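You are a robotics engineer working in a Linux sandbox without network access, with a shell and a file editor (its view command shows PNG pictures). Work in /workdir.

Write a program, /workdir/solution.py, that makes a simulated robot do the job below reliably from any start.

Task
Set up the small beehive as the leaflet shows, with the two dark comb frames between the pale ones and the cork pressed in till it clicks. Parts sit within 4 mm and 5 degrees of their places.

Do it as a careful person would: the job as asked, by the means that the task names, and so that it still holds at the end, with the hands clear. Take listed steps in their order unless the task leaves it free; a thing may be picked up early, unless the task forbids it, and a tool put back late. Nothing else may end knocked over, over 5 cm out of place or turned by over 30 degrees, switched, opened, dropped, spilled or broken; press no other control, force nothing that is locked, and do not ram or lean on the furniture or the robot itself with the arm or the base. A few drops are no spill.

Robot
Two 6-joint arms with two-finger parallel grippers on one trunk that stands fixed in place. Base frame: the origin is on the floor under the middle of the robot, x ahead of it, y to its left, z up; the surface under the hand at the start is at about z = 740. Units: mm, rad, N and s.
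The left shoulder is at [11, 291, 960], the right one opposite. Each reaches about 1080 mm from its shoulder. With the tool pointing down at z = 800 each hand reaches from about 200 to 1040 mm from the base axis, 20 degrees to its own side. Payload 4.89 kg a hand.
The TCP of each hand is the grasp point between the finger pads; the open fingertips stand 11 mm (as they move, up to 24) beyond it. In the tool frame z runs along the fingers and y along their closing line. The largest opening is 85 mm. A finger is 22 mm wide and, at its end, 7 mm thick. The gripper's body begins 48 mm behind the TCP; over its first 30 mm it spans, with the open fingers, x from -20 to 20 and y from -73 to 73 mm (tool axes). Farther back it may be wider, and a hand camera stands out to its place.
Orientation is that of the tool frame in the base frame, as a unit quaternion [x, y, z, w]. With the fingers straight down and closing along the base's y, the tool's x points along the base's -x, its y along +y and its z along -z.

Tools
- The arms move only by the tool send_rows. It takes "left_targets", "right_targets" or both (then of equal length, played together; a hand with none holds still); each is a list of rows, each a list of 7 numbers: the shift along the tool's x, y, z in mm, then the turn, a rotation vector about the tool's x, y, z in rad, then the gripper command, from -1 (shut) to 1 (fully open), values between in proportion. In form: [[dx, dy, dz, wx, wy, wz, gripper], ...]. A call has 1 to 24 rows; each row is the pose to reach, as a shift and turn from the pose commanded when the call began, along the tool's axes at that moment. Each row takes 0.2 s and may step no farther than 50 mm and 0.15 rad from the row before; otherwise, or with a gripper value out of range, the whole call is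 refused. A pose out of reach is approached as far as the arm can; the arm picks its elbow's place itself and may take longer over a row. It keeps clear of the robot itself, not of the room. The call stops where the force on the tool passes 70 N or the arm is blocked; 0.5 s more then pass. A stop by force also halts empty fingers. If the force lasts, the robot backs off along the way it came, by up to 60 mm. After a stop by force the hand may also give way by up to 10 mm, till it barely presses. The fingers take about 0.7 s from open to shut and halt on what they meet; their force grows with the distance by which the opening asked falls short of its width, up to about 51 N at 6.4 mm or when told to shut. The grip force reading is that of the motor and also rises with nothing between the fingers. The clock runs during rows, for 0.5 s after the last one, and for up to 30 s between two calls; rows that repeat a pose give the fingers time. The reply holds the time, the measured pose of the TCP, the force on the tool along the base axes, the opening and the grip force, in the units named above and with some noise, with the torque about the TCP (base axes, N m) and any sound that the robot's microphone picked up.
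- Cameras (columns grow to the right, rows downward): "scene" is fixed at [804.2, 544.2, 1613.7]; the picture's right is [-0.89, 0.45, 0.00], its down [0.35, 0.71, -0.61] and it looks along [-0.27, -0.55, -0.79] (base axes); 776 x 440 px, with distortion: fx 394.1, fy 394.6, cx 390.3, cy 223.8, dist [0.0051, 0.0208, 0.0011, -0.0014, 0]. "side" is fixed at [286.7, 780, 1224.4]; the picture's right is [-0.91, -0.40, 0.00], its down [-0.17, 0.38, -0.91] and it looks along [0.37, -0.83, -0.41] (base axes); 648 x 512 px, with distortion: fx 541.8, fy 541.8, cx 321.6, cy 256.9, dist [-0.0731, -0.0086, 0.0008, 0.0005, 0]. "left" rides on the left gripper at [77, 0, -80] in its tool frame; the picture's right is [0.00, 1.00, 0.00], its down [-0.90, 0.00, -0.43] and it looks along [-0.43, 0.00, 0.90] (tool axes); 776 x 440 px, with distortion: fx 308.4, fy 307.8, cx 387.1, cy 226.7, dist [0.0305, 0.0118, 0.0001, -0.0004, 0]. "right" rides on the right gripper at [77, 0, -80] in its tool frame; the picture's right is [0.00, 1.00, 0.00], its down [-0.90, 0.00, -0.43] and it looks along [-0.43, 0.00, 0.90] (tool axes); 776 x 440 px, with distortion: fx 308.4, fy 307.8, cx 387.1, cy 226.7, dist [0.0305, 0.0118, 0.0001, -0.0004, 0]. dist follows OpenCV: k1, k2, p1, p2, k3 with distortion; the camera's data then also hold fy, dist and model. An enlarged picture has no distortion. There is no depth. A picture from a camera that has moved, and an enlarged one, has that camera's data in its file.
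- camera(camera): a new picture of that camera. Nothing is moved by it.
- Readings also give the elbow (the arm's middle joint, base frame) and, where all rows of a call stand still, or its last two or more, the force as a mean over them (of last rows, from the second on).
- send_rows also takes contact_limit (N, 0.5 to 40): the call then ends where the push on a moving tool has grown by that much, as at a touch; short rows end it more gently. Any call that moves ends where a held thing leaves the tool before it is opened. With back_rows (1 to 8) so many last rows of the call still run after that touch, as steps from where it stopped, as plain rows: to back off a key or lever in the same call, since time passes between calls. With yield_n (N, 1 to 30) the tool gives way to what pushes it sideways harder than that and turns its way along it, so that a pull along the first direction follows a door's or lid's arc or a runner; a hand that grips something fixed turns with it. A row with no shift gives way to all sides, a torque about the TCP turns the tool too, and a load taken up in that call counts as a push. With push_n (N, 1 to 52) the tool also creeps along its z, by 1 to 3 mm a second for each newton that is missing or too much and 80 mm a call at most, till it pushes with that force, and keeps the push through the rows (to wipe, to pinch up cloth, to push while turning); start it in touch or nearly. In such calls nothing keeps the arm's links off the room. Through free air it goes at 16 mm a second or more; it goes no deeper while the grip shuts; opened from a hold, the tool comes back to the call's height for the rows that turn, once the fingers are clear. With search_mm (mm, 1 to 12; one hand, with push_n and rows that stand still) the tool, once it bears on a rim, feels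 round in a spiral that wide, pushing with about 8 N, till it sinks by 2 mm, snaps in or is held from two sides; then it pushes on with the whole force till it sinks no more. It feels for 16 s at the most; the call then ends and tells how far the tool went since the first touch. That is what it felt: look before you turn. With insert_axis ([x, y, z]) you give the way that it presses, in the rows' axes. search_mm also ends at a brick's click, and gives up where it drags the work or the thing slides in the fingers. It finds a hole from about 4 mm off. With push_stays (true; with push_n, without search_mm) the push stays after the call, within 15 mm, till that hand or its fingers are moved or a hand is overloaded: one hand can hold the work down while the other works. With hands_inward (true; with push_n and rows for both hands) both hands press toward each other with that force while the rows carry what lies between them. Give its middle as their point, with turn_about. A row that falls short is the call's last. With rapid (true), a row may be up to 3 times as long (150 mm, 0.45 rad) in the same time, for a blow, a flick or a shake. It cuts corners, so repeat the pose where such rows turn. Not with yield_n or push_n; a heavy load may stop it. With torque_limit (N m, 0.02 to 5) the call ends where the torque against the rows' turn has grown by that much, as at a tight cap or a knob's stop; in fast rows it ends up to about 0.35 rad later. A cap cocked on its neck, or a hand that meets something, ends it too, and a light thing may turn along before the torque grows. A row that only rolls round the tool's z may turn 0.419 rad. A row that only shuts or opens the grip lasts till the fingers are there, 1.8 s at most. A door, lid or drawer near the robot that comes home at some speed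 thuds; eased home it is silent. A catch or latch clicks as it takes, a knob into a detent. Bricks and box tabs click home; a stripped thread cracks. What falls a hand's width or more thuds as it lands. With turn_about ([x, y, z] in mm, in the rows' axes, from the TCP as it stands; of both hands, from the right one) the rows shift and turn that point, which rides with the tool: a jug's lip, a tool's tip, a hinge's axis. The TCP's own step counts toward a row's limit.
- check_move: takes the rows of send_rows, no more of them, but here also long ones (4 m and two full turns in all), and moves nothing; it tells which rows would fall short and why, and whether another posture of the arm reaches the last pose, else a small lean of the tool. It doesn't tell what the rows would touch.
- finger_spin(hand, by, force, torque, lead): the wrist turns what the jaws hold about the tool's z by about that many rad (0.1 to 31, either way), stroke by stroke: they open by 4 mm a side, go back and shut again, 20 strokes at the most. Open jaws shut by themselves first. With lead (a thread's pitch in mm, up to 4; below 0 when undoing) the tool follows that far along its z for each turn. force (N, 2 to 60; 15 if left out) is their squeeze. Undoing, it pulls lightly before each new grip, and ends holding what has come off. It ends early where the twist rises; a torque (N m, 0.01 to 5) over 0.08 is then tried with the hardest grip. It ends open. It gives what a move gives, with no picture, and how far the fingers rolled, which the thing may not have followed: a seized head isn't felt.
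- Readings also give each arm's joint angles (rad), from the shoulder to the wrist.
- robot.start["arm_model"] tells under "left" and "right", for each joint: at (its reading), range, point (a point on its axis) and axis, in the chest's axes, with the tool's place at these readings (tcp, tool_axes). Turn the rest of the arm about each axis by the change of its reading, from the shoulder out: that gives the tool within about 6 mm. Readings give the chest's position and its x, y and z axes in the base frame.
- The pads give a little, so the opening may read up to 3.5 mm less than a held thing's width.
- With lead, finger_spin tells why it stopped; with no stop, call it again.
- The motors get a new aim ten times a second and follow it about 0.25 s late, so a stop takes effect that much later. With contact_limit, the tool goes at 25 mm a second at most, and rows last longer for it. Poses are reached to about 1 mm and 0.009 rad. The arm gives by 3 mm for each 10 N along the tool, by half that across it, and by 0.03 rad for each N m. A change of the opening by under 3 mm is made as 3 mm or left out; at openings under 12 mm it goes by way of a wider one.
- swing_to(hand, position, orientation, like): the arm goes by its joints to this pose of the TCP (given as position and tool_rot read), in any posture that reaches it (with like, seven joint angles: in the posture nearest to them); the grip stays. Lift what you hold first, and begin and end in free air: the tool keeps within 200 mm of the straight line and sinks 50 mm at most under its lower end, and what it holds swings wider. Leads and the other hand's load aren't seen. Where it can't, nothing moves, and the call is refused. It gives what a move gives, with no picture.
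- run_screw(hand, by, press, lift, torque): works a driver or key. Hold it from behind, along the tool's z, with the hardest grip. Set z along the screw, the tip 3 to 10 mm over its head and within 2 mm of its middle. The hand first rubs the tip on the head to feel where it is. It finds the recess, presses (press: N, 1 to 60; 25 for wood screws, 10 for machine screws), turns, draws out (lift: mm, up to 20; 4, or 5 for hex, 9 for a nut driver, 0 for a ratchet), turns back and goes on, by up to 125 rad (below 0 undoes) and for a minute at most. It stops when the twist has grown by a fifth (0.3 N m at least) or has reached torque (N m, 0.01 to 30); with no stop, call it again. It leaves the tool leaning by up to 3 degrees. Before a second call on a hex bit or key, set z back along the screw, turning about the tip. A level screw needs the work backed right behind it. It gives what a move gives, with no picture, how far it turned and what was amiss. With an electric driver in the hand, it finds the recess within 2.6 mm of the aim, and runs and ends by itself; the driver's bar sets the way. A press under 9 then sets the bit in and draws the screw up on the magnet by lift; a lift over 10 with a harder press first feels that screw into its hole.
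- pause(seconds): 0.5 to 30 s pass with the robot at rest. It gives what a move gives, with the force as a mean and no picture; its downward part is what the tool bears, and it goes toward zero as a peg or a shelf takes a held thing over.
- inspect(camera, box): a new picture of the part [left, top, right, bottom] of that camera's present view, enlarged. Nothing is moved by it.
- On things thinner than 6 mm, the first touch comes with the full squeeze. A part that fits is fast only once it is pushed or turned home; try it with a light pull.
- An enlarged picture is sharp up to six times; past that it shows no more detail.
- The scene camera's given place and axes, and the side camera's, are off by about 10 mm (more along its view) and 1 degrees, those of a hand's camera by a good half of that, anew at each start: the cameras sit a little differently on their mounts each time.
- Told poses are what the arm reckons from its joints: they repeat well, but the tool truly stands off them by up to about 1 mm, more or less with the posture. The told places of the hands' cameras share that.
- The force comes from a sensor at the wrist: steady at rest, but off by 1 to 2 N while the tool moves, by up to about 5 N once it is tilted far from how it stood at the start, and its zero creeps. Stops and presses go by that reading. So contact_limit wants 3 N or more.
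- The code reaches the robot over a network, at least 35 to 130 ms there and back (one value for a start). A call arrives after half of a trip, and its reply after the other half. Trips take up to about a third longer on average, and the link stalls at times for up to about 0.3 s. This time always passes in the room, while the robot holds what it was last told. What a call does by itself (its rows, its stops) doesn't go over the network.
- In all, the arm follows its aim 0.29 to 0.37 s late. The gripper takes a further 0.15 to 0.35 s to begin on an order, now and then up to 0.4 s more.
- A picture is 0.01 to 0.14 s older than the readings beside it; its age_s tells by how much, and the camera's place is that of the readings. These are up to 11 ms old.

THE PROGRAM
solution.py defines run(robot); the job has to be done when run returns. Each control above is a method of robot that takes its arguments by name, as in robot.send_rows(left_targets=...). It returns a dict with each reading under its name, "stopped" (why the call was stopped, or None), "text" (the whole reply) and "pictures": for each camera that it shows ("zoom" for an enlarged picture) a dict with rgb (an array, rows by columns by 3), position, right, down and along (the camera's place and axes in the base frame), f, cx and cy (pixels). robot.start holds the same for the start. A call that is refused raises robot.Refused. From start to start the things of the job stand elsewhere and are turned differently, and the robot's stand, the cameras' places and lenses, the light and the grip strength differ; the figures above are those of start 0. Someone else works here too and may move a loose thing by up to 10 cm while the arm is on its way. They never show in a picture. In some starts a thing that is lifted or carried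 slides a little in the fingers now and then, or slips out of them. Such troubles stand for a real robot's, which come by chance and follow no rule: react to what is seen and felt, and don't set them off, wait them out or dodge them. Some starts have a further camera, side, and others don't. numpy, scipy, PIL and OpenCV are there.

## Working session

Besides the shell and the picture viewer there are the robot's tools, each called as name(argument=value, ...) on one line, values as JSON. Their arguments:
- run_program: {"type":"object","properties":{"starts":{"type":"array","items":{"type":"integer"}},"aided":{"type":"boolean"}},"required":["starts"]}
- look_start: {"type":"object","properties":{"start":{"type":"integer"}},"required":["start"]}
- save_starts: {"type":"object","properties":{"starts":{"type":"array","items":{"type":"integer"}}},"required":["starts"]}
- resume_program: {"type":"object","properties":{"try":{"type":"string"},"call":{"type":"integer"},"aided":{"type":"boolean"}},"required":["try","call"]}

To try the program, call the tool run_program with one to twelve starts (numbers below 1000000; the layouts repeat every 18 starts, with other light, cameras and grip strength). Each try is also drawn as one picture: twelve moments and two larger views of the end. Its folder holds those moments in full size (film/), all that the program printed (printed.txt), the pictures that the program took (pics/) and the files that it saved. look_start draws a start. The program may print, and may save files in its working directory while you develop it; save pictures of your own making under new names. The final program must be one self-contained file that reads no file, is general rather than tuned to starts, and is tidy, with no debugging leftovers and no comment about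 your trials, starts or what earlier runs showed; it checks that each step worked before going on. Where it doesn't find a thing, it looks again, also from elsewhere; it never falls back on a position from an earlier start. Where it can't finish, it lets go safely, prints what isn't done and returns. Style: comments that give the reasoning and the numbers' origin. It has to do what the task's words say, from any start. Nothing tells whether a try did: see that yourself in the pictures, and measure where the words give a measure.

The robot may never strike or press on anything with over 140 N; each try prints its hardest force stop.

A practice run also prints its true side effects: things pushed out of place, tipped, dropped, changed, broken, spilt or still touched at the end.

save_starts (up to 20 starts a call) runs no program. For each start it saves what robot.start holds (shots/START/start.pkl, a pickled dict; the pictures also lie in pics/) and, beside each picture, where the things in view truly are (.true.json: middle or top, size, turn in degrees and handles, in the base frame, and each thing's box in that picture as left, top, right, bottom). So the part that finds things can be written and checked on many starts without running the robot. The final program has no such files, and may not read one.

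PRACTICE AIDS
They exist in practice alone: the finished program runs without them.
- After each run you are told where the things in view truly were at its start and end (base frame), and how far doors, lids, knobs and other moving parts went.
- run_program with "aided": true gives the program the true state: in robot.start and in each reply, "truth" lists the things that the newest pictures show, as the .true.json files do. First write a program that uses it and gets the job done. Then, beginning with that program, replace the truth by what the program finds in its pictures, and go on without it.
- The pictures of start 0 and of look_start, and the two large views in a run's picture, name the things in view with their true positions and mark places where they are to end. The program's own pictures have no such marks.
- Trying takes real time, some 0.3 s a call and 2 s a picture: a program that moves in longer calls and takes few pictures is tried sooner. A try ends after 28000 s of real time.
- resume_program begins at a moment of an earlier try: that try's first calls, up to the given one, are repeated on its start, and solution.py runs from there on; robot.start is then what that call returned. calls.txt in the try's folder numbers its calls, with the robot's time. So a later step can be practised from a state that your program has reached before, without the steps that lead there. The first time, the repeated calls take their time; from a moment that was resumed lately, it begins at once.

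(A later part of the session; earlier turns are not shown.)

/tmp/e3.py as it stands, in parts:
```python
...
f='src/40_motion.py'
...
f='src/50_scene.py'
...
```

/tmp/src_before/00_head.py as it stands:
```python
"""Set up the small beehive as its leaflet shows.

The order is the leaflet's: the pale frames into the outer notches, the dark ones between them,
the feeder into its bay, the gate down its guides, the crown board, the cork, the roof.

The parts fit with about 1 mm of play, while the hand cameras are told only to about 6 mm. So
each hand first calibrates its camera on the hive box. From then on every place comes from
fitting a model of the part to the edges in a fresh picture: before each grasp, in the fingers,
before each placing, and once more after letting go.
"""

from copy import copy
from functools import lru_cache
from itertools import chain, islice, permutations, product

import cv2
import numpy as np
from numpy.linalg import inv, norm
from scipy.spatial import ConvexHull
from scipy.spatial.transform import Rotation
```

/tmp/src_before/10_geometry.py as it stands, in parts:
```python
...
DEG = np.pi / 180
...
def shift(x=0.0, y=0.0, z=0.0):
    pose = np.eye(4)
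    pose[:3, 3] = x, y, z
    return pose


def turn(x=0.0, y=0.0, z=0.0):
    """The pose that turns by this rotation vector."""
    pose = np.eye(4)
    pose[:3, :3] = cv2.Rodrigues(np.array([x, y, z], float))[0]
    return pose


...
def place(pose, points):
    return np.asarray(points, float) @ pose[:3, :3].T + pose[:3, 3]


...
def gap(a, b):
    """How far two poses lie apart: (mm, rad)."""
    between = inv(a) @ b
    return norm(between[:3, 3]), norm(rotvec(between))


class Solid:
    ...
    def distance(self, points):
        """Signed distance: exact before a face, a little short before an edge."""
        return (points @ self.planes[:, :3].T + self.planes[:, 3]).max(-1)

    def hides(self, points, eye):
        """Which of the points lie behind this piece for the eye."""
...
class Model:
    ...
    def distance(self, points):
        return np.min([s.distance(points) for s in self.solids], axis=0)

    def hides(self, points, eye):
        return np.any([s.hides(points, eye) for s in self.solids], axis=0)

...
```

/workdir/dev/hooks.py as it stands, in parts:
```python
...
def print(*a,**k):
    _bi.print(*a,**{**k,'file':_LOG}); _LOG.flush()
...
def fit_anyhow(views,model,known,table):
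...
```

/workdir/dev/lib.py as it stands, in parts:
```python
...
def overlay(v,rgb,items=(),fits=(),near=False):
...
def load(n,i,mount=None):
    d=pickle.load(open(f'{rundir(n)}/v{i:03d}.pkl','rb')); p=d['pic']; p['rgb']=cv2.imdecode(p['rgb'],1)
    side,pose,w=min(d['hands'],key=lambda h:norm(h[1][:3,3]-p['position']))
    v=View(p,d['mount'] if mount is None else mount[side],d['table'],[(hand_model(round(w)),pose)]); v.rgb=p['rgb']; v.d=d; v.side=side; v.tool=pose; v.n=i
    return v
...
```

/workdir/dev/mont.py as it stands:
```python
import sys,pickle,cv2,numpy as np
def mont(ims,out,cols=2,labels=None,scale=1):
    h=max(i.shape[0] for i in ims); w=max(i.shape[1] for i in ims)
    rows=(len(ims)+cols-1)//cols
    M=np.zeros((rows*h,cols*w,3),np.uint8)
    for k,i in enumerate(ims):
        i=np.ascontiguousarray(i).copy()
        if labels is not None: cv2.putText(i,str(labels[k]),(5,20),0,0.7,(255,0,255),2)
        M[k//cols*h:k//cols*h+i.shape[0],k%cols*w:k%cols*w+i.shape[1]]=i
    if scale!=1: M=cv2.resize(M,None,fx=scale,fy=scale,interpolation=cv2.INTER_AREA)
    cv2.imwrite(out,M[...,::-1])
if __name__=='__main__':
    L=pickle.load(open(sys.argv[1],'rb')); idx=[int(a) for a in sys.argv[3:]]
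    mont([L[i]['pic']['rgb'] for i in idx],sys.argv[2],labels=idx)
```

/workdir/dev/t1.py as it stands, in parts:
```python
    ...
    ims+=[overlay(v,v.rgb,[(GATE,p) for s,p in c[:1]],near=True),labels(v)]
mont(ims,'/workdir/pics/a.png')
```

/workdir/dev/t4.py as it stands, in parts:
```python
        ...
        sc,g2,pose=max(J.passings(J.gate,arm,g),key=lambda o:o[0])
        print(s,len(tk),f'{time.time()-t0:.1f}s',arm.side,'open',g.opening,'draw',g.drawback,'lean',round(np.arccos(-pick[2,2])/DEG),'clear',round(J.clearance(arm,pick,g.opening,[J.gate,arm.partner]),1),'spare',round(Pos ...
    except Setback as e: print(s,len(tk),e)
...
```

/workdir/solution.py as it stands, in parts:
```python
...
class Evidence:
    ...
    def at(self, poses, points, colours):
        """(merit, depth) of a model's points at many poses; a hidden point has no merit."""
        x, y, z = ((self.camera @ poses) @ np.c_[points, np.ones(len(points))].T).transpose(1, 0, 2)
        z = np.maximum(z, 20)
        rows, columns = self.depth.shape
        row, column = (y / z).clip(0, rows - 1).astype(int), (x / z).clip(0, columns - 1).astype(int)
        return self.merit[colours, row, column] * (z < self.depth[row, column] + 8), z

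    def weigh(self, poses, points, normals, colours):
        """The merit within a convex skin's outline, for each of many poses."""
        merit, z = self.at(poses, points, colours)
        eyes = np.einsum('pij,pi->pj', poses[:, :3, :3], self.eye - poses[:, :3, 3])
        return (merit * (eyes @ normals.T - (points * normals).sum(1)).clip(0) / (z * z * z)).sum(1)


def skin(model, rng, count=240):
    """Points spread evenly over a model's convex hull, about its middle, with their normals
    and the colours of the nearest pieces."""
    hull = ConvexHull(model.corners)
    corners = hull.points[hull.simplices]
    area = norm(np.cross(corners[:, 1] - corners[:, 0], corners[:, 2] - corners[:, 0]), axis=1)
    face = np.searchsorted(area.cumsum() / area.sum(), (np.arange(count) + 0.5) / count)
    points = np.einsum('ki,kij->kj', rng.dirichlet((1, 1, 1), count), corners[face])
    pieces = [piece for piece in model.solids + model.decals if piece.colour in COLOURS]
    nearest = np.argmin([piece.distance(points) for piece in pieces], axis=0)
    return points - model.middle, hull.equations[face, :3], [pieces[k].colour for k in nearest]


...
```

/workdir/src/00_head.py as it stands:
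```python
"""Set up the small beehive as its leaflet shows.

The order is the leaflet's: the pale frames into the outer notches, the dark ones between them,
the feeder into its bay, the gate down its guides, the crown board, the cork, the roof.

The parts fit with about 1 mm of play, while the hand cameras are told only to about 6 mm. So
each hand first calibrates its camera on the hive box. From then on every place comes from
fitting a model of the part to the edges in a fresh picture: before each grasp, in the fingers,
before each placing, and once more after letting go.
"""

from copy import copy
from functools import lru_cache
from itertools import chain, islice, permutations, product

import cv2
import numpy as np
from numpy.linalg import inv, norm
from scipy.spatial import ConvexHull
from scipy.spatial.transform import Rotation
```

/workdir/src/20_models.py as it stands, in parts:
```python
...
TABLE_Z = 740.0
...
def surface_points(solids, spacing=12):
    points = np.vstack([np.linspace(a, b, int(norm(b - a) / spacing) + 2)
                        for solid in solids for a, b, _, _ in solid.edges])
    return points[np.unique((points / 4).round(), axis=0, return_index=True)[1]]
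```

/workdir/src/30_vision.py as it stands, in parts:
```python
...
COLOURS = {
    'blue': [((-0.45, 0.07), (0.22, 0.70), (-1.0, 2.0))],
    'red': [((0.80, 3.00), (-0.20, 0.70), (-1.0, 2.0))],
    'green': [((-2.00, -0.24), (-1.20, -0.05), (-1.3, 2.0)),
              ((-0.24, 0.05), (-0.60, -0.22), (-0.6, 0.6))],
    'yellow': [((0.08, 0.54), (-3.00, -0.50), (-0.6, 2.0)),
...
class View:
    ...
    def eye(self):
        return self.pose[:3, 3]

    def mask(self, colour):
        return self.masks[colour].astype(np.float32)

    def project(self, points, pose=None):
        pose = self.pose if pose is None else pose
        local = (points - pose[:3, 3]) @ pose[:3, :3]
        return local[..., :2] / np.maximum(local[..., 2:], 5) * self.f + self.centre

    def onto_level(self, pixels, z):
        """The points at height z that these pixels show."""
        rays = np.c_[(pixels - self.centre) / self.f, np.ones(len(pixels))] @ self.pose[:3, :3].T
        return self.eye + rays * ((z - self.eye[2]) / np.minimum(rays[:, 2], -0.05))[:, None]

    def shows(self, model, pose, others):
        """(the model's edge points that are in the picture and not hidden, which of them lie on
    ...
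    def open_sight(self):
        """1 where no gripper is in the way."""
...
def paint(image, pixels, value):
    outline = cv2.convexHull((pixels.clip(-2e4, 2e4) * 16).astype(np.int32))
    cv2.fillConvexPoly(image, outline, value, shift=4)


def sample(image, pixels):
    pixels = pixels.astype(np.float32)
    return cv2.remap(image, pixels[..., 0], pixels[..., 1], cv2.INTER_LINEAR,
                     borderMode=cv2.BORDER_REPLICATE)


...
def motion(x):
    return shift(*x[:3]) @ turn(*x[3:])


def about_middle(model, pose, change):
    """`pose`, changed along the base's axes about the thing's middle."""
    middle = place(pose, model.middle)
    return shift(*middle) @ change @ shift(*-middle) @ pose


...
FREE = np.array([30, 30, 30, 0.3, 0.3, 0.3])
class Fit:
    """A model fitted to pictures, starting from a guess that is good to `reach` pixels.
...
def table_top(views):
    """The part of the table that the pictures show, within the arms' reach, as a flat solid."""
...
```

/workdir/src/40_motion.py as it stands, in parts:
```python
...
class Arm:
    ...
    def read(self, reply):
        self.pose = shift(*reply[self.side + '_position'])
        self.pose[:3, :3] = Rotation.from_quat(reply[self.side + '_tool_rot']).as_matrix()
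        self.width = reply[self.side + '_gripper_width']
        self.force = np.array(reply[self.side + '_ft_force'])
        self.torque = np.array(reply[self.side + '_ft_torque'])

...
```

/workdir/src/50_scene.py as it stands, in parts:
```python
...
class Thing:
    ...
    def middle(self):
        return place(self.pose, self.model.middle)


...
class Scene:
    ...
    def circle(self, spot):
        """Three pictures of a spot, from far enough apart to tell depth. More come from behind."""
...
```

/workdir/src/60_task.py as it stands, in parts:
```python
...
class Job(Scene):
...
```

```bash
cd /workdir && cat > dev/t_hunt.py <<'P'
exec(open('/workdir/dev/lib.py').read())
J=Job(FakeRobot); T={t.name:t for t in J.things}
CASES=pickle.load(open('/workdir/dev/cases.pkl','rb'))
def case(k):
    run,name,idx,c,tilt=CASES[k]
    vs=[load(run,i) for i in idx]; P=vs[-1].d['poses']
    known=[(T[n].model,p) for n,p in P.items() if p is not None and n!=name]
    return vs,name,T[name].fallen_model,known,table_top(vs),c,tilt
def crop(im,v,c,r=110,size=310):
    u=v.project(c).astype(int).clip((r,r),(776-r,440-r)); return cv2.resize(im[u[1]-r:u[1]+r,u[0]-r:u[0]+r],(size,size))
def one(k):
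    cv2.setNumThreads(1)
    vs,name,m,known,table,c,tilt=case(k)
    t0=time.time(); f=fit_anyhow(vs,m,known,table)
    if f is None: return k,False,f'{k} {CASES[k][0]} {name} None',crop(vs[0].rgb,vs[0],c)
    mid=place(f.pose,m.middle); tl=np.arccos(f.pose[2,2].clip(-1,1))/DEG
    ok=norm(mid-c)<4 and abs(tl-tilt)<5
    v=max(f.edges,key=lambda e:len(e.pixels)).view
    return k,ok,f'{k} {CASES[k][0]} {name} {time.time()-t0:.0f}s q{f.quality:.2f} c{f.cover:.2f} {getattr(f,"note","")} err {(mid-c).round(1)} tilt {tl:.0f}/{tilt} {"" if ok else "<<<"}',crop(overlay(v,v.rgb,[(m,f.pose)],[f]),v,mid)
if __name__=='__main__':
    import multiprocessing as mp,os
    ks=[int(a) for a in sys.argv[1:]] or range(len(CASES))
    with mp.get_context('fork').Pool(2) as p: R=p.map(one,ks,1)
    for r in R:
        if os.environ.get('ALL') or len(sys.argv)>1 or not r[1]: print(r[2])
    print('ok',sum(r[1] for r in R),'of',len(R))
    R=[r for r in R if len(sys.argv)>1 or not r[1]][:20]
    if R: mont([r[3] for r in R],'/workdir/pics/a.png',5,labels=[r[0] for r in R])
P
cat > dev/x_cloud.py <<'P'
exec(open('/workdir/dev/t_hunt.py').read().split("if __name__")[0])
def nearness(points, known):
    least = np.minimum(points[:, 2] - TABLE_Z, 10)
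    for model, pose in known:
        local = place(inv(pose), points)
        near = ((local > model.low - 10) & (local < model.high + 10)).all(1)
        least[near] = np.minimum(least[near], model.distance(local[near]))
    return least
def edge_maps(view, colours):
    dx, dy = (cv2.Sobel(view.lab, cv2.CV_32F, *order) / 8 for order in ((1, 0), (0, 1)))
    edge = cv2.Canny(np.int16(dx * 100), np.int16(dy * 100), 80, 150, L2gradient=True) > 0
    own = cv2.dilate(np.max([view.mask(c) for c in colours], axis=0), np.ones((7, 7)))
    edge &= own * view.open_sight() > 0
    cos, sin = (cv2.GaussianBlur(v.sum(2), (0, 0), 1.5) for v in (dx * dx - dy * dy, 2 * dx * dy))
    total = cv2.GaussianBlur((dx*dx+dy*dy).sum(2),(0,0),1.5)
    edge &= np.hypot(cos,sin) > 0.7*total
    angle = np.arctan2(sin, cos) / 2
    x, y = np.meshgrid(*[(np.arange(n) - c) / view.f for n, c in zip(view.size, view.centre)])
    planes = np.dstack([np.cos(angle), np.sin(angle), -np.cos(angle) * x - np.sin(angle) * y]) @ view.pose[:3, :3].T
    planes /= norm(planes, axis=2, keepdims=True)
    return edge, cv2.distanceTransform(np.uint8(~edge), cv2.DIST_L2, 3), planes.astype(np.float32)
def cloud(views, colours, known, table):
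    maps = [edge_maps(v, colours) for v in views]
    found=[]
    heights = TABLE_Z + np.arange(-2, 230, 1.0)
    for view, (edge, _, planes) in zip(views, maps):
        pixels = np.argwhere(edge)[::2, ::-1].astype(float)
        ground = view.onto_level(pixels, TABLE_Z)
        ground = ground[table.distance(ground) < 150]
        points = view.eye + (ground - view.eye)[:, None] * ((heights - view.eye[2]) / (TABLE_Z - view.eye[2]))[:, None]
        pix = [v.project(points) for v in views]
        d = np.array([sample(m[1], p) for m, p in zip(maps, pix)])
        ray, step = np.nonzero((d < 1.2).sum(0) >= 3)
        if not len(ray): continue
        n = np.array([m[2][tuple(p[ray, step].round().clip(0, v.size - 1).astype(int).T[::-1])] * (dd[ray,step]<1.2)[:,None] for m, p, v, dd in zip(maps, pix, views, d)])
        w, e = np.linalg.eigh(np.einsum('vki,vkj->kij', n, n))
        cost = (d[:, ray, step].clip(0,1.2) ** 2).sum(0) + w[:, 0] / 0.003
        P = points[ray, step]
        good = (w[:, 0] < 0.006) & (w[:, 1] > 0.03)
        ray, P, cost, t = ray[good], P[good], cost[good], e[good, :, 0]
        near = nearness(P, known)
        free = ~np.isin(ray, ray[near < 2.5]) & (table.distance(P) < 0)
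        for v in views:
            for m,T in known: free[free] &= ~m.hides(place(inv(T),P[free]),place(inv(T),v.eye))
        order = np.flatnonzero(free)[np.argsort(cost[free])]
        order = order[np.unique(ray[order], return_index=True)[1]]
        found.append(np.c_[P[order], t[order]])
    return np.vstack(found), maps
if __name__=='__main__':
  ims=[];lab=[]
  for k in map(int,sys.argv[1:]):
    vs,name,m,known,table,c,tilt=case(k)
    cols={s.colour for s in m.solids+m.decals}&set(COLOURS)
    t0=time.time(); C,maps=cloud(vs,cols,known,table)
    n0=len(C)
    from scipy.spatial import cKDTree
    tr=cKDTree(C[:,:3]); sup=sum(tr.query(C[:,:3]+s*C[:,3:])[0]<2.0 for s in (-8,-4,4,8)); C=C[sup>=2]
    print(k,name,n0,len(C),'near',(norm(C[:,:3]-c,axis=1)<m.radius+3).sum(),f'{time.time()-t0:.1f}s')
    v=vs[0]; im=v.rgb.copy(); im[maps[0][0]]=(0,90,255)
    for p in C:
        u=v.project(p[:3]); cv2.circle(im,tuple(int(x) for x in u.round()),1,(0,255,0) if norm(p[:3]-c)<m.radius+3 else (255,0,0),-1)
    ims.append(im[:400,90:690]); lab.append(k)
  mont(ims,'/workdir/pics/a.png',3,labels=lab)
P
python3 dev/x_cloud.py 19 21 16 26 28 37 22 10 2
```

```text
19 first pale frame 2299 923 near 259 2.3s
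21 first pale frame 2160 953 near 359 2.0s
16 first dark frame 741 406 near 212 0.7s
26 first dark frame 1337 758 near 526 1.0s
28 second dark frame 619 347 near 273 0.6s
37 second pale frame 1879 628 near 367 1.9s
22 first pale frame 2689 1012 near 481 2.6s
10 second dark frame 1233 662 near 477 1.4s
2 cork 278 42 near 18 0.6s
```

View /workdir/pics/a.png

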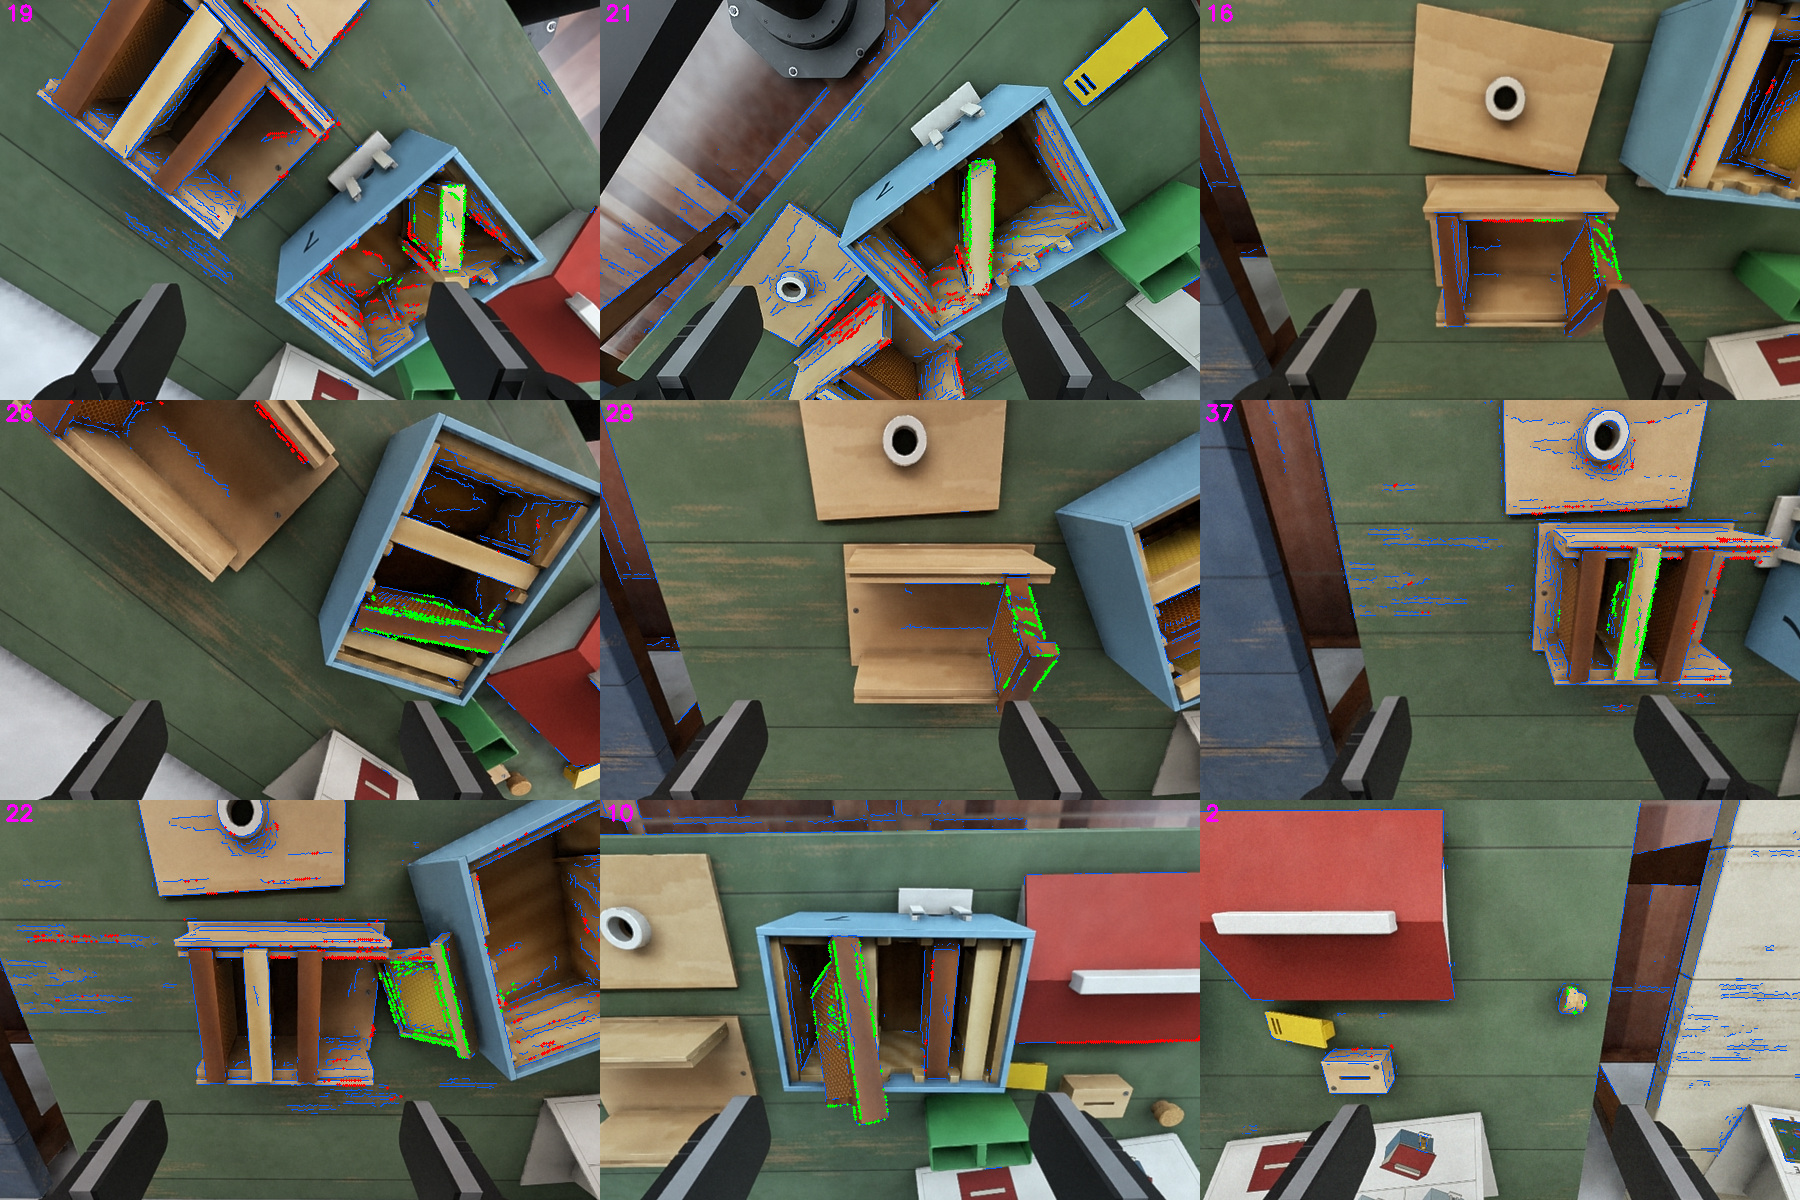

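```bash
cd /workdir && cat > dev/x_cloud.py <<'P'
exec(open('/workdir/dev/t_hunt.py').read().split("if __name__")[0])
def nearness(points, known):
    least = np.minimum(points[:, 2] - TABLE_Z, 10)
    for model, pose in known:
        local = place(inv(pose), points)
        near = ((local > model.low - 10) & (local < model.high + 10)).all(1)
        least[near] = np.minimum(least[near], model.distance(local[near]))
    return least
class Contours:
    def __init__(self, view, colours):
        self.view=view
        dx, dy = (cv2.Sobel(view.lab, cv2.CV_32F, *order) / 8 for order in ((1, 0), (0, 1)))
        edge = cv2.Canny(np.int16(dx * 100), np.int16(dy * 100), LO, HI, L2gradient=True) > 0
        own = cv2.dilate(np.max([view.mask(c) for c in colours], axis=0), np.ones((7, 7)))
        edge &= own * view.open_sight() > 0
        self.pixels = np.argwhere(edge)[::2, ::-1].astype(float)
        self.distance = cv2.distanceTransform(np.uint8(~edge), cv2.DIST_L2, 3)
        self.tensor = cv2.GaussianBlur(np.dstack([(dx * dx - dy * dy).sum(2), (2 * dx * dy).sum(2)]), (0, 0), 1.5)
    def at(self, points):
        v=self.view; pixels=v.project(points)
        cos,sin=samp(self.tensor,pixels).T
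        a=np.arctan2(sin,cos)/2; across=np.c_[np.cos(a),np.sin(a)]
        n=np.c_[across,-(across*(pixels-v.centre)/v.f).sum(1)]@v.pose[:3,:3].T
        return n/norm(n,axis=1,keepdims=True), np.array([samp(v.lab,pixels+s*across) for s in (-3,3)])
def samp(im,p): return np.vstack([sample(im,p[i:i+30000,None])[:,0] for i in range(0,len(p),30000)])
def cloud(views, colours, known, table):
    maps = [Contours(v, colours) for v in views]
    found=[]
    heights = TABLE_Z + np.arange(-2, 230, 1.0)
    for k,own in enumerate(maps):
        view=own.view
        ground = view.onto_level(own.pixels, TABLE_Z)
        ground = ground[table.distance(ground) < 150]
        if not len(ground): continue
        points = view.eye + (ground - view.eye)[:, None] * ((heights - view.eye[2]) / (TABLE_Z - view.eye[2]))[:, None]
        d = np.array([sample(m.distance, m.view.project(points)) for m in maps])
        ray, step = np.nonzero((d < 1.2).sum(0) >= 3)
        if not len(ray): continue
        P=points[ray,step]; d=d[:,ray,step]
        n,sides=map(np.array,zip(*[m.at(P) for m in maps]))
        sides=np.where(((n*n[k]).sum(2)<0)[:,None,:,None],sides[:,::-1],sides)
        de=norm(sides-sides[k],axis=3).min(1)
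        ok=(d<1.2)
        w, e = np.linalg.eigh(np.einsum('vk,vki,vkj->kij', ok, n, n))
        cost = (d.clip(0,1.2) ** 2).sum(0) + w[:, 0] / 0.003 + (de*ok).sum(0)/8
        good = (w[:, 0] < 0.006) & (w[:, 1] > 0.03) & ((ok&(de<DE)).sum(0)>=3)
        ray, P, cost, t = ray[good], P[good], cost[good], e[good, :, 0]
        near = nearness(P, known)
        free = ~np.isin(ray, ray[near < 2.5]) & (table.distance(P) < 0)
        for m,T in known: free[free] &= ~m.hides(place(inv(T),P[free]),place(inv(T),view.eye))
        order = np.flatnonzero(free)[np.argsort(cost[free])]
        order = order[np.unique(ray[order], return_index=True)[1]]
        found.append(np.c_[P[order], t[order]])
    return np.vstack(found), maps
from scipy.spatial import cKDTree
ks=[19,21,16,26,28,37,22,10,2,11,3,30,32,18]
CS=[case(k) for k in ks]
for LO,HI,DE in ((80,150,100),(80,150,8),(150,300,100),(150,300,12),(150,300,8),(200,400,12),(120,400,12)):
  print(LO,HI,DE,end=': ')
  for vs,name,m,known,table,c,tilt in CS:
    cols={s.colour for s in m.solids+m.decals}&set(COLOURS)
    C,maps=cloud(vs,cols,known,table)
    tr=cKDTree(C[:,:3]); sup=sum(tr.query(C[:,:3]+s*C[:,3:])[0]<2.0 for s in (-8,-4,4,8)); C2=C[sup>=2]
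    f=lambda C:(lambda n:f'{n}/{len(C)-n}')((norm(C[:,:3]-c,axis=1)<m.radius+3).sum())
    print(f(C)+'>'+f(C2),end=' ')
  print()
P
python3 dev/x_cloud.py
```

```text
80 150 100: 686/2271>307/765 773/2208>416/699 452/560>276/291 1725/508>674/274 1099/387>568/106 760/1911>481/351 1069/2928>523/773 1611/299>908/199 151/206>31/27 757/2065>449/531 1830/1372>463/188 1039/6>924/2 2393/2680>1848/1092 480/0>362/0 
80 150 8: 156/1343>52/486 488/1040>332/353 348/299>236/155 1720/120>776/38 411/248>259/49 475/1196>367/205 812/1515>483/446 1067/240>662/159 150/155>38/18 562/1592>438/446 1604/451>548/87 593/0>549/0 1876/1706>1490/716 240/0>163/0 
150 300 100: 423/1085>263/512 496/1337>372/669 215/224>173/145 1509/248>691/178 467/314>301/96 482/541>393/211 836/1149>494/458 1314/259>850/169 134/102>42/12 514/1049>426/350 924/561>512/131 927/6>871/3 1676/1651>1477/930 464/0>365/0 
150 300 12: 228/734>137/392 432/660>344/307 206/164>168/102 1464/79>692/44 349/251>232/68 381/446>322/192 817/737>543/313 1047/254>657/174 136/84>43/8 530/805>463/286 855/280>487/81 750/0>711/0 1471/1087>1318/662 406/0>325/0 
150 300 8: 93/724>41/446 395/479>333/179 195/114>160/66 1395/13>694/0 255/230>194/67 374/363>323/154 670/561>445/258 835/213>575/154 134/68>44/3 495/645>434/243 679/225>397/64 580/0>544/0 1329/924>1191/571 238/0>182/0 
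200 400 12: 201/545>143/308 402/442>350/219 154/128>116/86 876/76>601/44 267/114>183/31 378/221>334/96 718/549>510/271 913/261>602/188 123/51>41/7 530/617>469/297 646/222>394/77 651/0>618/0 1434/791>1313/492 391/0>317/0 
120 400 12: 200/566>123/315 405/523>334/265 175/141>135/95 1435/82>659/50 326/147>219/31 375/254>335/100 730/580>524/272 1026/260>667/182 129/51>54/9 515/679>461/291 763/218>473/76 685/0>646/0 1470/837>1334/521 404/0>338/0 
```

```bash
cd /workdir && cp src/35_hunt.py dev/35_hunt_old.txt && cat > src/35_hunt.py <<'P'
# ---------------------------------------------------------------------------
# Finding a thing that has fallen, and may lie any way up on anything. Two clues lead to it:
# patches of its colours, and edges in space, that the known things don't account for.
# ---------------------------------------------------------------------------

# What a piece with no colour of its own may look like: bare wood, a comb, the leaflet's print.
LOOKS = {None: ('wood', 'brown', 'comb'), 'other': ('wood', 'brown', 'comb', 'yellow'),
         'any': COLOURS}
# Nothing lies higher than a frame that stands on the box.
HEIGHTS = TABLE_Z + np.arange(-2.0, 230)


def nearness(points, known):
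    """The distance to the table and the known things, up to 10 mm; below 0 within them."""
    least = np.minimum(points[..., 2] - TABLE_Z, 10)
    for model, pose in known:
        local = place(inv(pose), points)
        near = norm(local - model.middle, axis=-1) < model.radius + 10
        least[near] = np.minimum(least[near], model.distance(local[near]))
    return least


class Evidence:
    """What a picture tells of a thing with these colours. `merit` counts, for every other pixel,
    its colours where the known things don't account for them, and other colours against it."""

    def __init__(self, view, colours, known, table):
        def mask(names):
            return np.any([view.masks[name][::2, ::2] for name in names], axis=0)

        pixels = np.dstack(np.meshgrid(*[np.arange(0, n, 2.0) for n in view.size]))
        ground = view.onto_level(pixels.reshape(-1, 2), TABLE_Z).reshape(*pixels.shape[:2], 3)
        depth = (ground - view.eye) @ view.pose[:3, 2]
        rays = (ground - view.eye) / depth[..., None]
        explained = mask(['table']) | (table.distance(ground) > 0)
        for thing, pose in known:
            eye = place(inv(pose), view.eye)
            for solid in thing.solids:
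                corners, hit = place(pose, solid.corners), np.zeros(depth.shape, np.uint8)
                if ((corners - view.eye) @ view.pose[:3, 2]).min() > 5:
                    paint(hit, view.project(corners) / 2, 1)
                hit = hit > 0
                facing = solid.planes[solid.planes @ np.r_[eye, 1] > 0]
                rate = np.minimum(rays[hit] @ pose[:3, :3] @ facing[:, :3].T, -1e-3)
                entry = (-(facing @ np.r_[eye, 1]) / rate).max(1, initial=0)
                nearer = entry < depth[hit]
                hit[hit] = nearer
                depth[hit] = entry[nearer]
                explained[hit] = mask(LOOKS.get(solid.colour, [solid.colour]))[hit]
        own, free = np.array([mask([colour]) for colour in colours]), view.open_sight()
        merit = np.where(own, 1 - EX * explained, -0.3 - 0.7 * explained) * free[::2, ::2]
        self.view, self.depth = view, np.pad(depth, 1)
        self.merit = np.pad(merit, ((0, 0), (1, 1), (1, 1)))

        # An edge has a contrast of 4 Lab units per pixel somewhere; most wood grain has less.
        dx, dy = (cv2.Sobel(view.lab, cv2.CV_32F, *order) / 8 for order in ((1, 0), (0, 1)))
        edges = cv2.Canny(np.int16(dx * 100), np.int16(dy * 100), LO, HI, L2gradient=True) * free
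        beside = cv2.dilate(np.uint8(own.any(0)), np.ones((3, 3), np.uint8))
        edges = edges * cv2.resize(beside, tuple(view.size)) > 0
        self.off_edge = cv2.distanceTransform(np.uint8(~edges), cv2.DIST_L2, 3)
        steps = cv2.resize(abs(cv2.Laplacian(depth, -1)), tuple(view.size))
        self.strange = np.argwhere(edges & (steps < STEP))[::2, ::-1]
        cos, sin = (cv2.GaussianBlur(v.sum(2), (0, 0), 1.5) for v in (dx * dx - dy * dy, 2 * dx * dy))
        self.across = np.arctan2(sin, cos) / 2

    def edge_planes(self, points):
        """The normals of the planes through the eye and the edges on which points are seen."""
        pixels = self.view.project(points).clip(0, self.view.size - 1)
        angle = self.across[tuple(pixels.round().astype(int).T[::-1])]
        across = np.c_[np.cos(angle), np.sin(angle)]
        normals = np.c_[across, (across * (self.view.centre - pixels)).sum(1) / self.view.f]
        return normals @ self.view.pose[:3, :3].T / norm(normals, axis=1, keepdims=True)

    def at(self, poses, points, colours):
        """(merit, depth) of a model's points at many poses; a hidden point has no merit."""
        view, (rows, columns) = self.view, self.depth.shape
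        x, y, z = ((inv(view.pose) @ poses)[:, :3] @ np.c_[points, np.ones(len(points))].T).swapaxes(0, 1)
        z = np.maximum(z, 20)
        row = ((y / z * view.f + view.centre[1]) / 2 + 1.5).clip(0, rows - 1).astype(int)
        column = ((x / z * view.f + view.centre[0]) / 2 + 1.5).clip(0, columns - 1).astype(int)
        return self.merit[colours, row, column] * (z < self.depth[row, column] + 8), z

    def weigh(self, poses, points, areas, colours):
        """The merit within a convex skin's outline (as mm^2 at 300 mm), for each of many poses."""
        merit, z = self.at(poses, points, colours)
        eyes = np.einsum('pij,pi->pj', poses[:, :3, :3], self.view.eye - poses[:, :3, 3])
        return 300 ** 2 * (merit * (eyes @ areas.T - (points * areas).sum(1)).clip(0) / (z * z * z)).sum(1)


def loose_edges(evidence, known, table):
    """Points in the open that lie on an edge in three pictures, and the edges' directions."""
    found = [np.zeros((0, 6))]
    for own in evidence:
        eye, ground = own.view.eye, own.view.onto_level(own.strange, TABLE_Z)
        points = eye + (ground - eye)[:, None] * ((HEIGHTS - eye[2]) / (TABLE_Z - eye[2]))[:, None]
        if not len(points):
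            continue
        off = np.array([sample(e.off_edge, e.view.project(points)) for e in evidence]).clip(0, 1.2)
        ray, step = np.nonzero((off < 1.2).sum(0) >= 3)
        points, off = points[ray, step], off[:, ray, step]
        normals = np.array([e.edge_planes(points) for e in evidence])
        # The planes have to meet in one line, to some 4 degrees, and at a telling angle.
        spread, axes = np.linalg.eigh(np.einsum('vk,vki,vkj->kij', off < 1.2, normals, normals))
        sound = (spread[:, 0] < 0.006) & (spread[:, 1] > 0.03) & (table.distance(points) < 0)
        sound &= ~np.isin(ray, ray[sound][nearness(points[sound], known) < 2.5])
        sound &= own.at(np.eye(4)[None], points, 0)[0][0] != 0
        order = np.flatnonzero(sound)[np.argsort((off ** 2).sum(0)[sound] + spread[sound, 0] / 0.003)]
        found.append(np.c_[points, axes[..., 0]][order[np.unique(ray[order], return_index=True)[1]]])
    points, directions = np.hsplit(np.vstack(found), 2)
    # A true edge goes on to either side.
    tree = KDTree(points)
    long = sum(tree.query(points + far * directions)[0] < 2 for far in (-8, -4, 4, 8)) >= 2
    return points[long], directions[long]


def skin(model, rng, count=240):
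    """Points spread evenly over a model's convex hull, about its middle, with the areas that
    they stand for (as outward vectors) and the colours of the nearest pieces."""
    hull = ConvexHull(model.corners)
    corners = hull.points[hull.simplices]
    area = norm(np.cross(corners[:, 1] - corners[:, 0], corners[:, 2] - corners[:, 0]), axis=1)
    face = np.searchsorted(area.cumsum() / area.sum(), (np.arange(count) + 0.5) / count)
    points = np.einsum('ki,kij->kj', rng.dirichlet((1, 1, 1), count), corners[face])
    pieces = [piece for piece in model.solids + model.decals if piece.colour in COLOURS]
    nearest = np.argmin([piece.distance(points) for piece in pieces], axis=0)
    return (points - model.middle, hull.equations[face, :3] * hull.area / count,
            [pieces[k].colour for k in nearest])


class Hunt:
    """The search for a thing in several pictures. Its poses are those of the thing's middle."""

    def __init__(self, views, model, known, table):
        self.model, self.known, self.table, self.rng = model, known, table, np.random.default_rng(0)
        self.points, self.areas, colours = skin(model, self.rng)
        names, self.colours = np.unique(colours, return_inverse=True)
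        self.evidence = [Evidence(view, names, known, table) for view in views]
        self.loose, self.directions = loose_edges(self.evidence, known, table)
        self.probes = self.rng.permutation(surface_points(model.solids))[:90] - model.middle
        # How far it is to the model's nearest edge, on a 2 mm grid about its middle.
        self.cells = np.int32((model.high - model.middle) / 2) + 10
        grid = 2.0 * np.moveaxis(np.mgrid[[slice(-n, n + 1) for n in self.cells]], 0, -1)
        self.off_edge = KDTree(model.points - model.middle).query(grid, distance_upper_bound=18)[0]

    def weigh(self, poses, blur):
        """How well poses cover the colours and the loose edges (each point of them counts like
        a strip 20 mm wide), and keep out of the known things."""
        area = sum(e.weigh(poses, self.points, self.areas, self.colours) for e in self.evidence)
        every = len(self.loose) // 250 + 1
        local = (self.loose[::every] - poses[:, None, :3, 3]) @ poses[:, :3, :3]
        cell = (local / 2 + self.cells + 0.5).clip(0, 2 * self.cells).astype(int)
        edges = np.exp(-(self.off_edge[tuple(np.moveaxis(cell, 2, 0))] / blur) ** 2).sum(1) * every
        probes = self.probes @ poses[:, :3, :3].swapaxes(1, 2) + poses[:, None, :3, 3]
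        inside = (-nearness(probes, self.known) - blur / 3).clip(0, 3).sum(1)
        return (area + EW * edges) / (1 + inside / PW)

    def strew(self, count):
        """Random poses: where the colours show in two pictures, and along the loose edges."""
        grid = np.mgrid[200:1150:9, -800:800:9, HEIGHTS[5]:HEIGHTS[-1]:12].reshape(3, -1).T
        grid, main = grid[self.table.distance(grid) < 0], np.bincount(self.colours).argmax()
        votes = np.array([e.at(np.eye(4)[None], grid, main)[0][0] for e in self.evidence])
        odds = votes.sum(0).clip(0) ** 2 * ((votes > 0).sum(0) > 1) + 1e-12
        turns = Rotation.from_quat(self.rng.normal(size=(count, 4))).as_matrix()
        middles = self.rng.choice(grid, count, p=odds / odds.sum())
        if len(self.loose):
            some = count * 3 // 4
            i, k = (self.rng.integers(len(of), size=some) for of in (self.loose, self.model.points))
            # A half turn about their bisector lays the model's edge along the loose one.
            bisector = np.einsum('pij,pj->pi', turns[:some], self.model.tangents[k]) + self.directions[i]
            bisector *= np.pi / norm(bisector, axis=1, keepdims=True)
            turns[:some] = Rotation.from_rotvec(bisector).as_matrix() @ turns[:some]
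            middles[:some] = self.loose[i] - np.einsum('pij,pj->pi', turns[:some],
                                                       self.model.points[k] - self.model.middle)
        poses = np.tile(np.eye(4), (count, 1, 1))
        poses[:, :3, :3], poses[:, :3, 3] = turns, middles
        return poses

    def climb(self, poses, keep, blur, strides):
        """Let the best poses take random steps, and keep each step that does better."""
        scores = np.concatenate([self.weigh(part, blur) for part in np.array_split(poses, 20)])
        best = np.argsort(-scores)[:keep]
        poses, scores = poses[best], scores[best]
        for stride in strides:
            # Turns about a point of the thing's edges keep that part of it in place.
            pivots = self.model.points[self.rng.integers(len(self.model.points), size=keep)]
            pivots, steps = pivots - self.model.middle, np.tile(np.eye(4), (keep, 1, 1))
            turns, shifts = self.rng.normal(size=(2, keep, 3)) * stride * (self.rng.random((2, keep, 3)) < 0.4)
            steps[:, :3, :3] = Rotation.from_rotvec(turns).as_matrix()
            steps[:, :3, 3] = pivots - np.einsum('pij,pj->pi', steps[:, :3, :3], pivots)
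            steps[:, :3, 3] += shifts * self.model.radius / 2
            tries = poses @ steps
            new = self.weigh(tries, blur)
            poses[new > scores], scores = tries[new > scores], np.maximum(new, scores)
        return poses[np.argsort(-scores)]

    def guesses(self, count=8):
        poses = self.climb(self.strew(N0), 500, 6, np.geomspace(0.6, 0.2, 30))
        poses = self.climb(poses, 150, 4, np.geomspace(0.3, 0.08, 40))
        # An outline hardly tells which way round a thing lies, so the best get their quarter turns.
        twists = [turn(*twist) for twist in Rotation.create_group('O').as_rotvec()]
        found = []
        for pose in poses:
            if not any(gap(pose, p)[0] < 12 and abs(np.diag(inv(p) @ pose)).min() > 0.96 for p in found):
                found.append(pose)
        poses = np.array(found + [pose @ twist for pose in found[:6] for twist in twists])
        poses = self.climb(poses, min(len(poses), 200), 4, np.geomspace(0.2, 0.08, 30))
        found = []
        for pose in self.climb(poses, 60, 2.5, np.geomspace(0.1, 0.02, 40)):
            if not any(gap(pose, p)[0] < 6 and gap(pose, p)[1] < 10 * DEG for p in found):
                found.append(pose)
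        return [pose @ shift(*-self.model.middle) for pose in found[:count]]


EX, LO, HI, STEP, EW, PW, N0 = 0.97, 150, 400, 6, 20, 15, 20000
def fit_anyhow(views, model, known, table, guesses=()):
    """The best fit of a thing that may lie any way up."""
    hunt, surface = Hunt(views, model, known, table), surface_points(model.solids, 5)

    def fit(guess):
        telling = sorted(views, key=lambda view: -len(view.shows(model, guess, known)[0])
                         / norm(view.eye - guess[:3, 3]))
        found = Fit(telling[:3], model, guess, FREE, None, known, 6)
        misfit = np.concatenate([edges.misfit(found.pose)[edges.outline] for edges in found.edges])
        sharp = np.exp(-(misfit / 0.8) ** 2).sum() / max(1, found.support)
        # It has to touch the table or a thing, without reaching into either.
        least = nearness(place(found.pose, surface), known).min()
        clues = max(0, hunt.weigh((found.pose @ shift(*model.middle))[None], 2.5)[0])
        found.note = f'clues {clues:.0f} least {least:.1f} sharp {sharp:.2f}'
        return sharp * found.quality * found.cover ** 0.5 * clues ** 0.5 / (1 + (least / 3) ** 4), found

    fits = [fit(guess) for guess in [*guesses, *hunt.guesses()]]
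    # A fit easily settles on an edge next to the right one, so the best is shaken and tried again.
    for shake in hunt.rng.normal(size=(12, 6)) * [3, 3, 3, 0.06, 0.06, 0.06]:
        best = max(fits, key=lambda rated: rated[0])[1]
        fits.append(fit(about_middle(model, best.pose, motion(shake))))
    return max(fits, key=lambda rated: rated[0])[1]


P
sed -i 's/from scipy.spatial import ConvexHull/from scipy.spatial import ConvexHull, KDTree/' src/00_head.py; export OMP_NUM_THREADS=1 OPENBLAS_NUM_THREADS=1; time ALL=1 python3 dev/t_hunt.py
```

```text
0 18:0 first pale frame 13s q0.86 c0.57 clues 11608 least -0.7 sharp 0.79 err [-2.2 -0.3  0.4] tilt 95/95 
1 18:0 feeder 7s q0.98 c0.95 clues 23061 least -0.3 sharp 0.87 err [-0.8 -0.7  0.2] tilt 89/89 
2 18:0 cork 5s q0.98 c0.98 clues 2533 least -0.4 sharp 0.86 err [-1.1 -0.  -0.4] tilt 89/90 
3 18:4 first pale frame 16s q0.62 c0.57 clues 8289 least -0.4 sharp 0.71 err [-0.4 -0.1 -0.9] tilt 83/84 
4 18:4 feeder 10s q0.97 c0.97 clues 25853 least 0.1 sharp 0.91 err [0.4 0.8 0.8] tilt 89/89 
5 18:15 first pale frame 9s q0.94 c0.94 clues 25653 least -0.7 sharp 0.80 err [ 0.6 -0.7 -1. ] tilt 89/89 
6 18:15 first dark frame 12s q0.85 c0.85 clues 13020 least -1.7 sharp 0.73 err [ 1.2  1.6 -1.5] tilt 89/89 
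7 18:15 feeder 7s q0.98 c0.98 clues 26833 least 0.3 sharp 0.93 err [-1.  -0.4  0.8] tilt 89/89 
8 18:15 cork 9s q0.94 c0.68 clues 2073 least 0.5 sharp 0.83 err [-0.2  0.   0.5] tilt 89/90 
9 18:15 gate 8s q0.98 c0.98 clues 11170 least -0.2 sharp 0.89 err [-0.2 -0.2  0.4] tilt 45/45 
10 14:14 second dark frame 17s q0.80 c0.80 clues 6854 least -0.1 sharp 0.72 err [-0.5  0.  -0.4] tilt 47/47 
11 16:28 first pale frame 12s q0.87 c0.87 clues 14775 least -0.8 sharp 0.78 err [-0.4  1.2 -0.5] tilt 0/0 
12 19:13 first pale frame 14s q0.77 c0.59 clues 10363 least 0.4 sharp 0.79 err [0.  0.2 0.1] tilt 96/96 
13 19:13 first pale frame 14s q0.69 c0.60 clues 22791 least 0.1 sharp 0.79 err [0.4 0.1 0.2] tilt 97/96 
14 19:13 second pale frame 15s q0.90 c0.87 clues 23487 least -0.3 sharp 0.72 err [-0.8 -0.3 -0.8] tilt 10/10 
15 19:13 second pale frame 14s q0.86 c0.74 clues 10936 least -0.3 sharp 0.81 err [ 0.1 -0.3 -0.6] tilt 10/10 
16 19:13 first dark frame 12s q0.43 c0.34 clues 938 least -0.4 sharp 0.72 err [0.9 1.1 0.7] tilt 32/32 
17 19:13 first dark frame 13s q0.51 c0.48 clues 3214 least -0.4 sharp 0.69 err [0.5 0.6 0.8] tilt 32/32 
18 19:15 gate 8s q0.98 c0.98 clues 11881 least -0.8 sharp 0.88 err [-0.4  0.1 -0.4] tilt 45/45 
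19 19:15 first pale frame 13s q0.61 c0.41 clues 3121 least -1.1 sharp 0.80 err [ 0.5  0.  -0.2] tilt 80/80 
20 19:15 first pale frame 12s q0.75 c0.21 clues 640 least -2.6 sharp 0.80 err [-6.1 -2.3  3.9] tilt 82/80 <<<
21 19:3 first pale frame 15s q0.49 c0.44 clues 3599 least -0.5 sharp 0.78 err [-0.  -0.9 -0.4] tilt 4/4 
22 19:9 first pale frame 15s q0.64 c0.49 clues 8000 least -0.6 sharp 0.77 err [ 0.3 -1.9  1.3] tilt 37/37 
23 19:9 first pale frame 15s q0.77 c0.57 clues 23206 least -0.9 sharp 0.78 err [ 0.5 -1.6  0.5] tilt 37/37 
24 19:9 second pale frame 16s q0.78 c0.57 clues 14120 least -0.4 sharp 0.91 err [-0.1 -1.7  0.8] tilt 98/98 
25 19:9 second pale frame 14s q0.78 c0.50 clues 20207 least -0.0 sharp 0.84 err [-0.3 -1.3  0.5] tilt 98/98 
26 19:9 first dark frame 19s q0.55 c0.48 clues 4449 least -1.7 sharp 0.78 err [ 2.9  0.4 -0.8] tilt 4/0 
27 19:9 first dark frame 19s q0.53 c0.47 clues 5146 least -1.3 sharp 0.78 err [ 1.8 -0.1 -0.7] tilt 3/0 
28 19:9 second dark frame 12s q0.04 c0.02 clues 0 least -1.4 sharp 0.93 err [-112.5  415.9  -27.4] tilt 129/32 <<<
29 19:9 second dark frame 12s q0.08 c0.03 clues 0 least -76.6 sharp 0.81 err [  -2.3    3.9 -113.2] tilt 64/32 <<<
30 19:9 feeder 18s q0.93 c0.93 clues 71044 least -0.1 sharp 0.84 err [-0.3 -0.8  0.6] tilt 89/89 
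31 19:9 feeder 20s q0.92 c0.92 clues 46004 least 0.7 sharp 0.87 err [-0.4 -1.1  1.1] tilt 89/89 
32 19:9 crown board 14s q1.00 c0.95 clues 62726 least 0.2 sharp 0.92 err [  8.6   4.  -11.8] tilt 140/40 <<<
33 19:9 crown board 12s q1.00 c0.88 clues 75422 least 0.2 sharp 0.93 err [  8.9   3.8 -11.9] tilt 140/40 <<<
34 19:9 cork 11s q0.21 c0.12 clues 5198 least 2.0 sharp 0.87 err [-136.  -260.   179.4] tilt 95/0 <<<
35 19:9 cork 13s q0.21 c0.12 clues 5254 least 2.0 sharp 0.91 err [-136.5 -258.5  182.4] tilt 95/0 <<<
36 20:33 gate 9s q0.98 c0.98 clues 13435 least -0.1 sharp 0.88 err [1.2 0.2 0.3] tilt 45/45 
37 20:33 second pale frame 13s q0.75 c0.50 clues 4121 least -0.6 sharp 0.81 err [ 1.1  0.7 -0.1] tilt 1/0 
38 20:33 second pale frame 13s q0.81 c0.38 clues 2580 least -0.1 sharp 0.82 err [ 1.9 -0.4  0.5] tilt 1/0 
39 20:34 crown board 13s q0.97 c0.97 clues 31365 least -2.0 sharp 0.84 err [-0.1 -0.2 -0.7] tilt 1/0 
40 20:34 crown board 12s q0.86 c0.82 clues 80122 least -1.1 sharp 0.83 err [ 0.3 -0.6 -0.3] tilt 0/0 
ok 34 of 41
real	4m31.018s
user	8m39.948s
sys	0m6.919s
```

```bash
cd /workdir && python3 - <<'P'
exec(open('dev/t_hunt.py').read().split("if __name__")[0])
ims=[];lab=[]
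for k in (28,16,32,34):
    vs,name,m,known,table,c,tilt=case(k)
    v=vs[0]; ims.append(overlay(v,v.rgb,[a for a in known if len(a[0].points)])); lab.append(k)
    if k in(28,16):
        cols=sorted({s.colour for s in m.solids+m.decals}&set(COLOURS)); e=Evidence(v,cols,known,table)
        im=np.dstack([e.merit[0],e.merit[1],0*e.merit[0]])[1:-1,1:-1]; ims.append(cv2.resize((im*127+127).astype(np.uint8),(776,440))); lab.append(str(cols))
    print([(t['name'],t['centre'],t.get('tilt'),t['size']) for t in v.d['truth'] if name.split()[-1] in t['name']])
mont(ims,'pics/a.png',2,labels=lab)
P
```

```text
[('foundation frame', [566.0, -92.0, 816.0], 5, [22.0, 144.0, 92.0]), ('comb frame', [529.0, -110.0, 806.0], 0, [22.0, 144.0, 92.0]), ('comb frame', [562.0, -321.0, 846.0], 32, [22.0, 144.0, 92.0]), ('foundation frame', [469.0, -147.0, 806.0], 0, [22.0, 144.0, 92.0])]
[('foundation frame', [533.0, -170.0, 806.0], 0, [22.0, 144.0, 92.0]), ('comb frame', [712.0, -266.0, 845.0], 32, [22.0, 144.0, 92.0]), ('comb frame', [710.0, -415.0, 798.0], 0, [22.0, 144.0, 92.0]), ('foundation frame', [544.0, -63.0, 806.0], 0, [22.0, 144.0, 92.0])]
[('crown board', [384.0, -312.0, 816.0], 40, [208.0, 144.0, 24.0])]
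[('cork', [580.0, 304.0, 753.0], 0, [34.0, 34.0, 26.0])]
```

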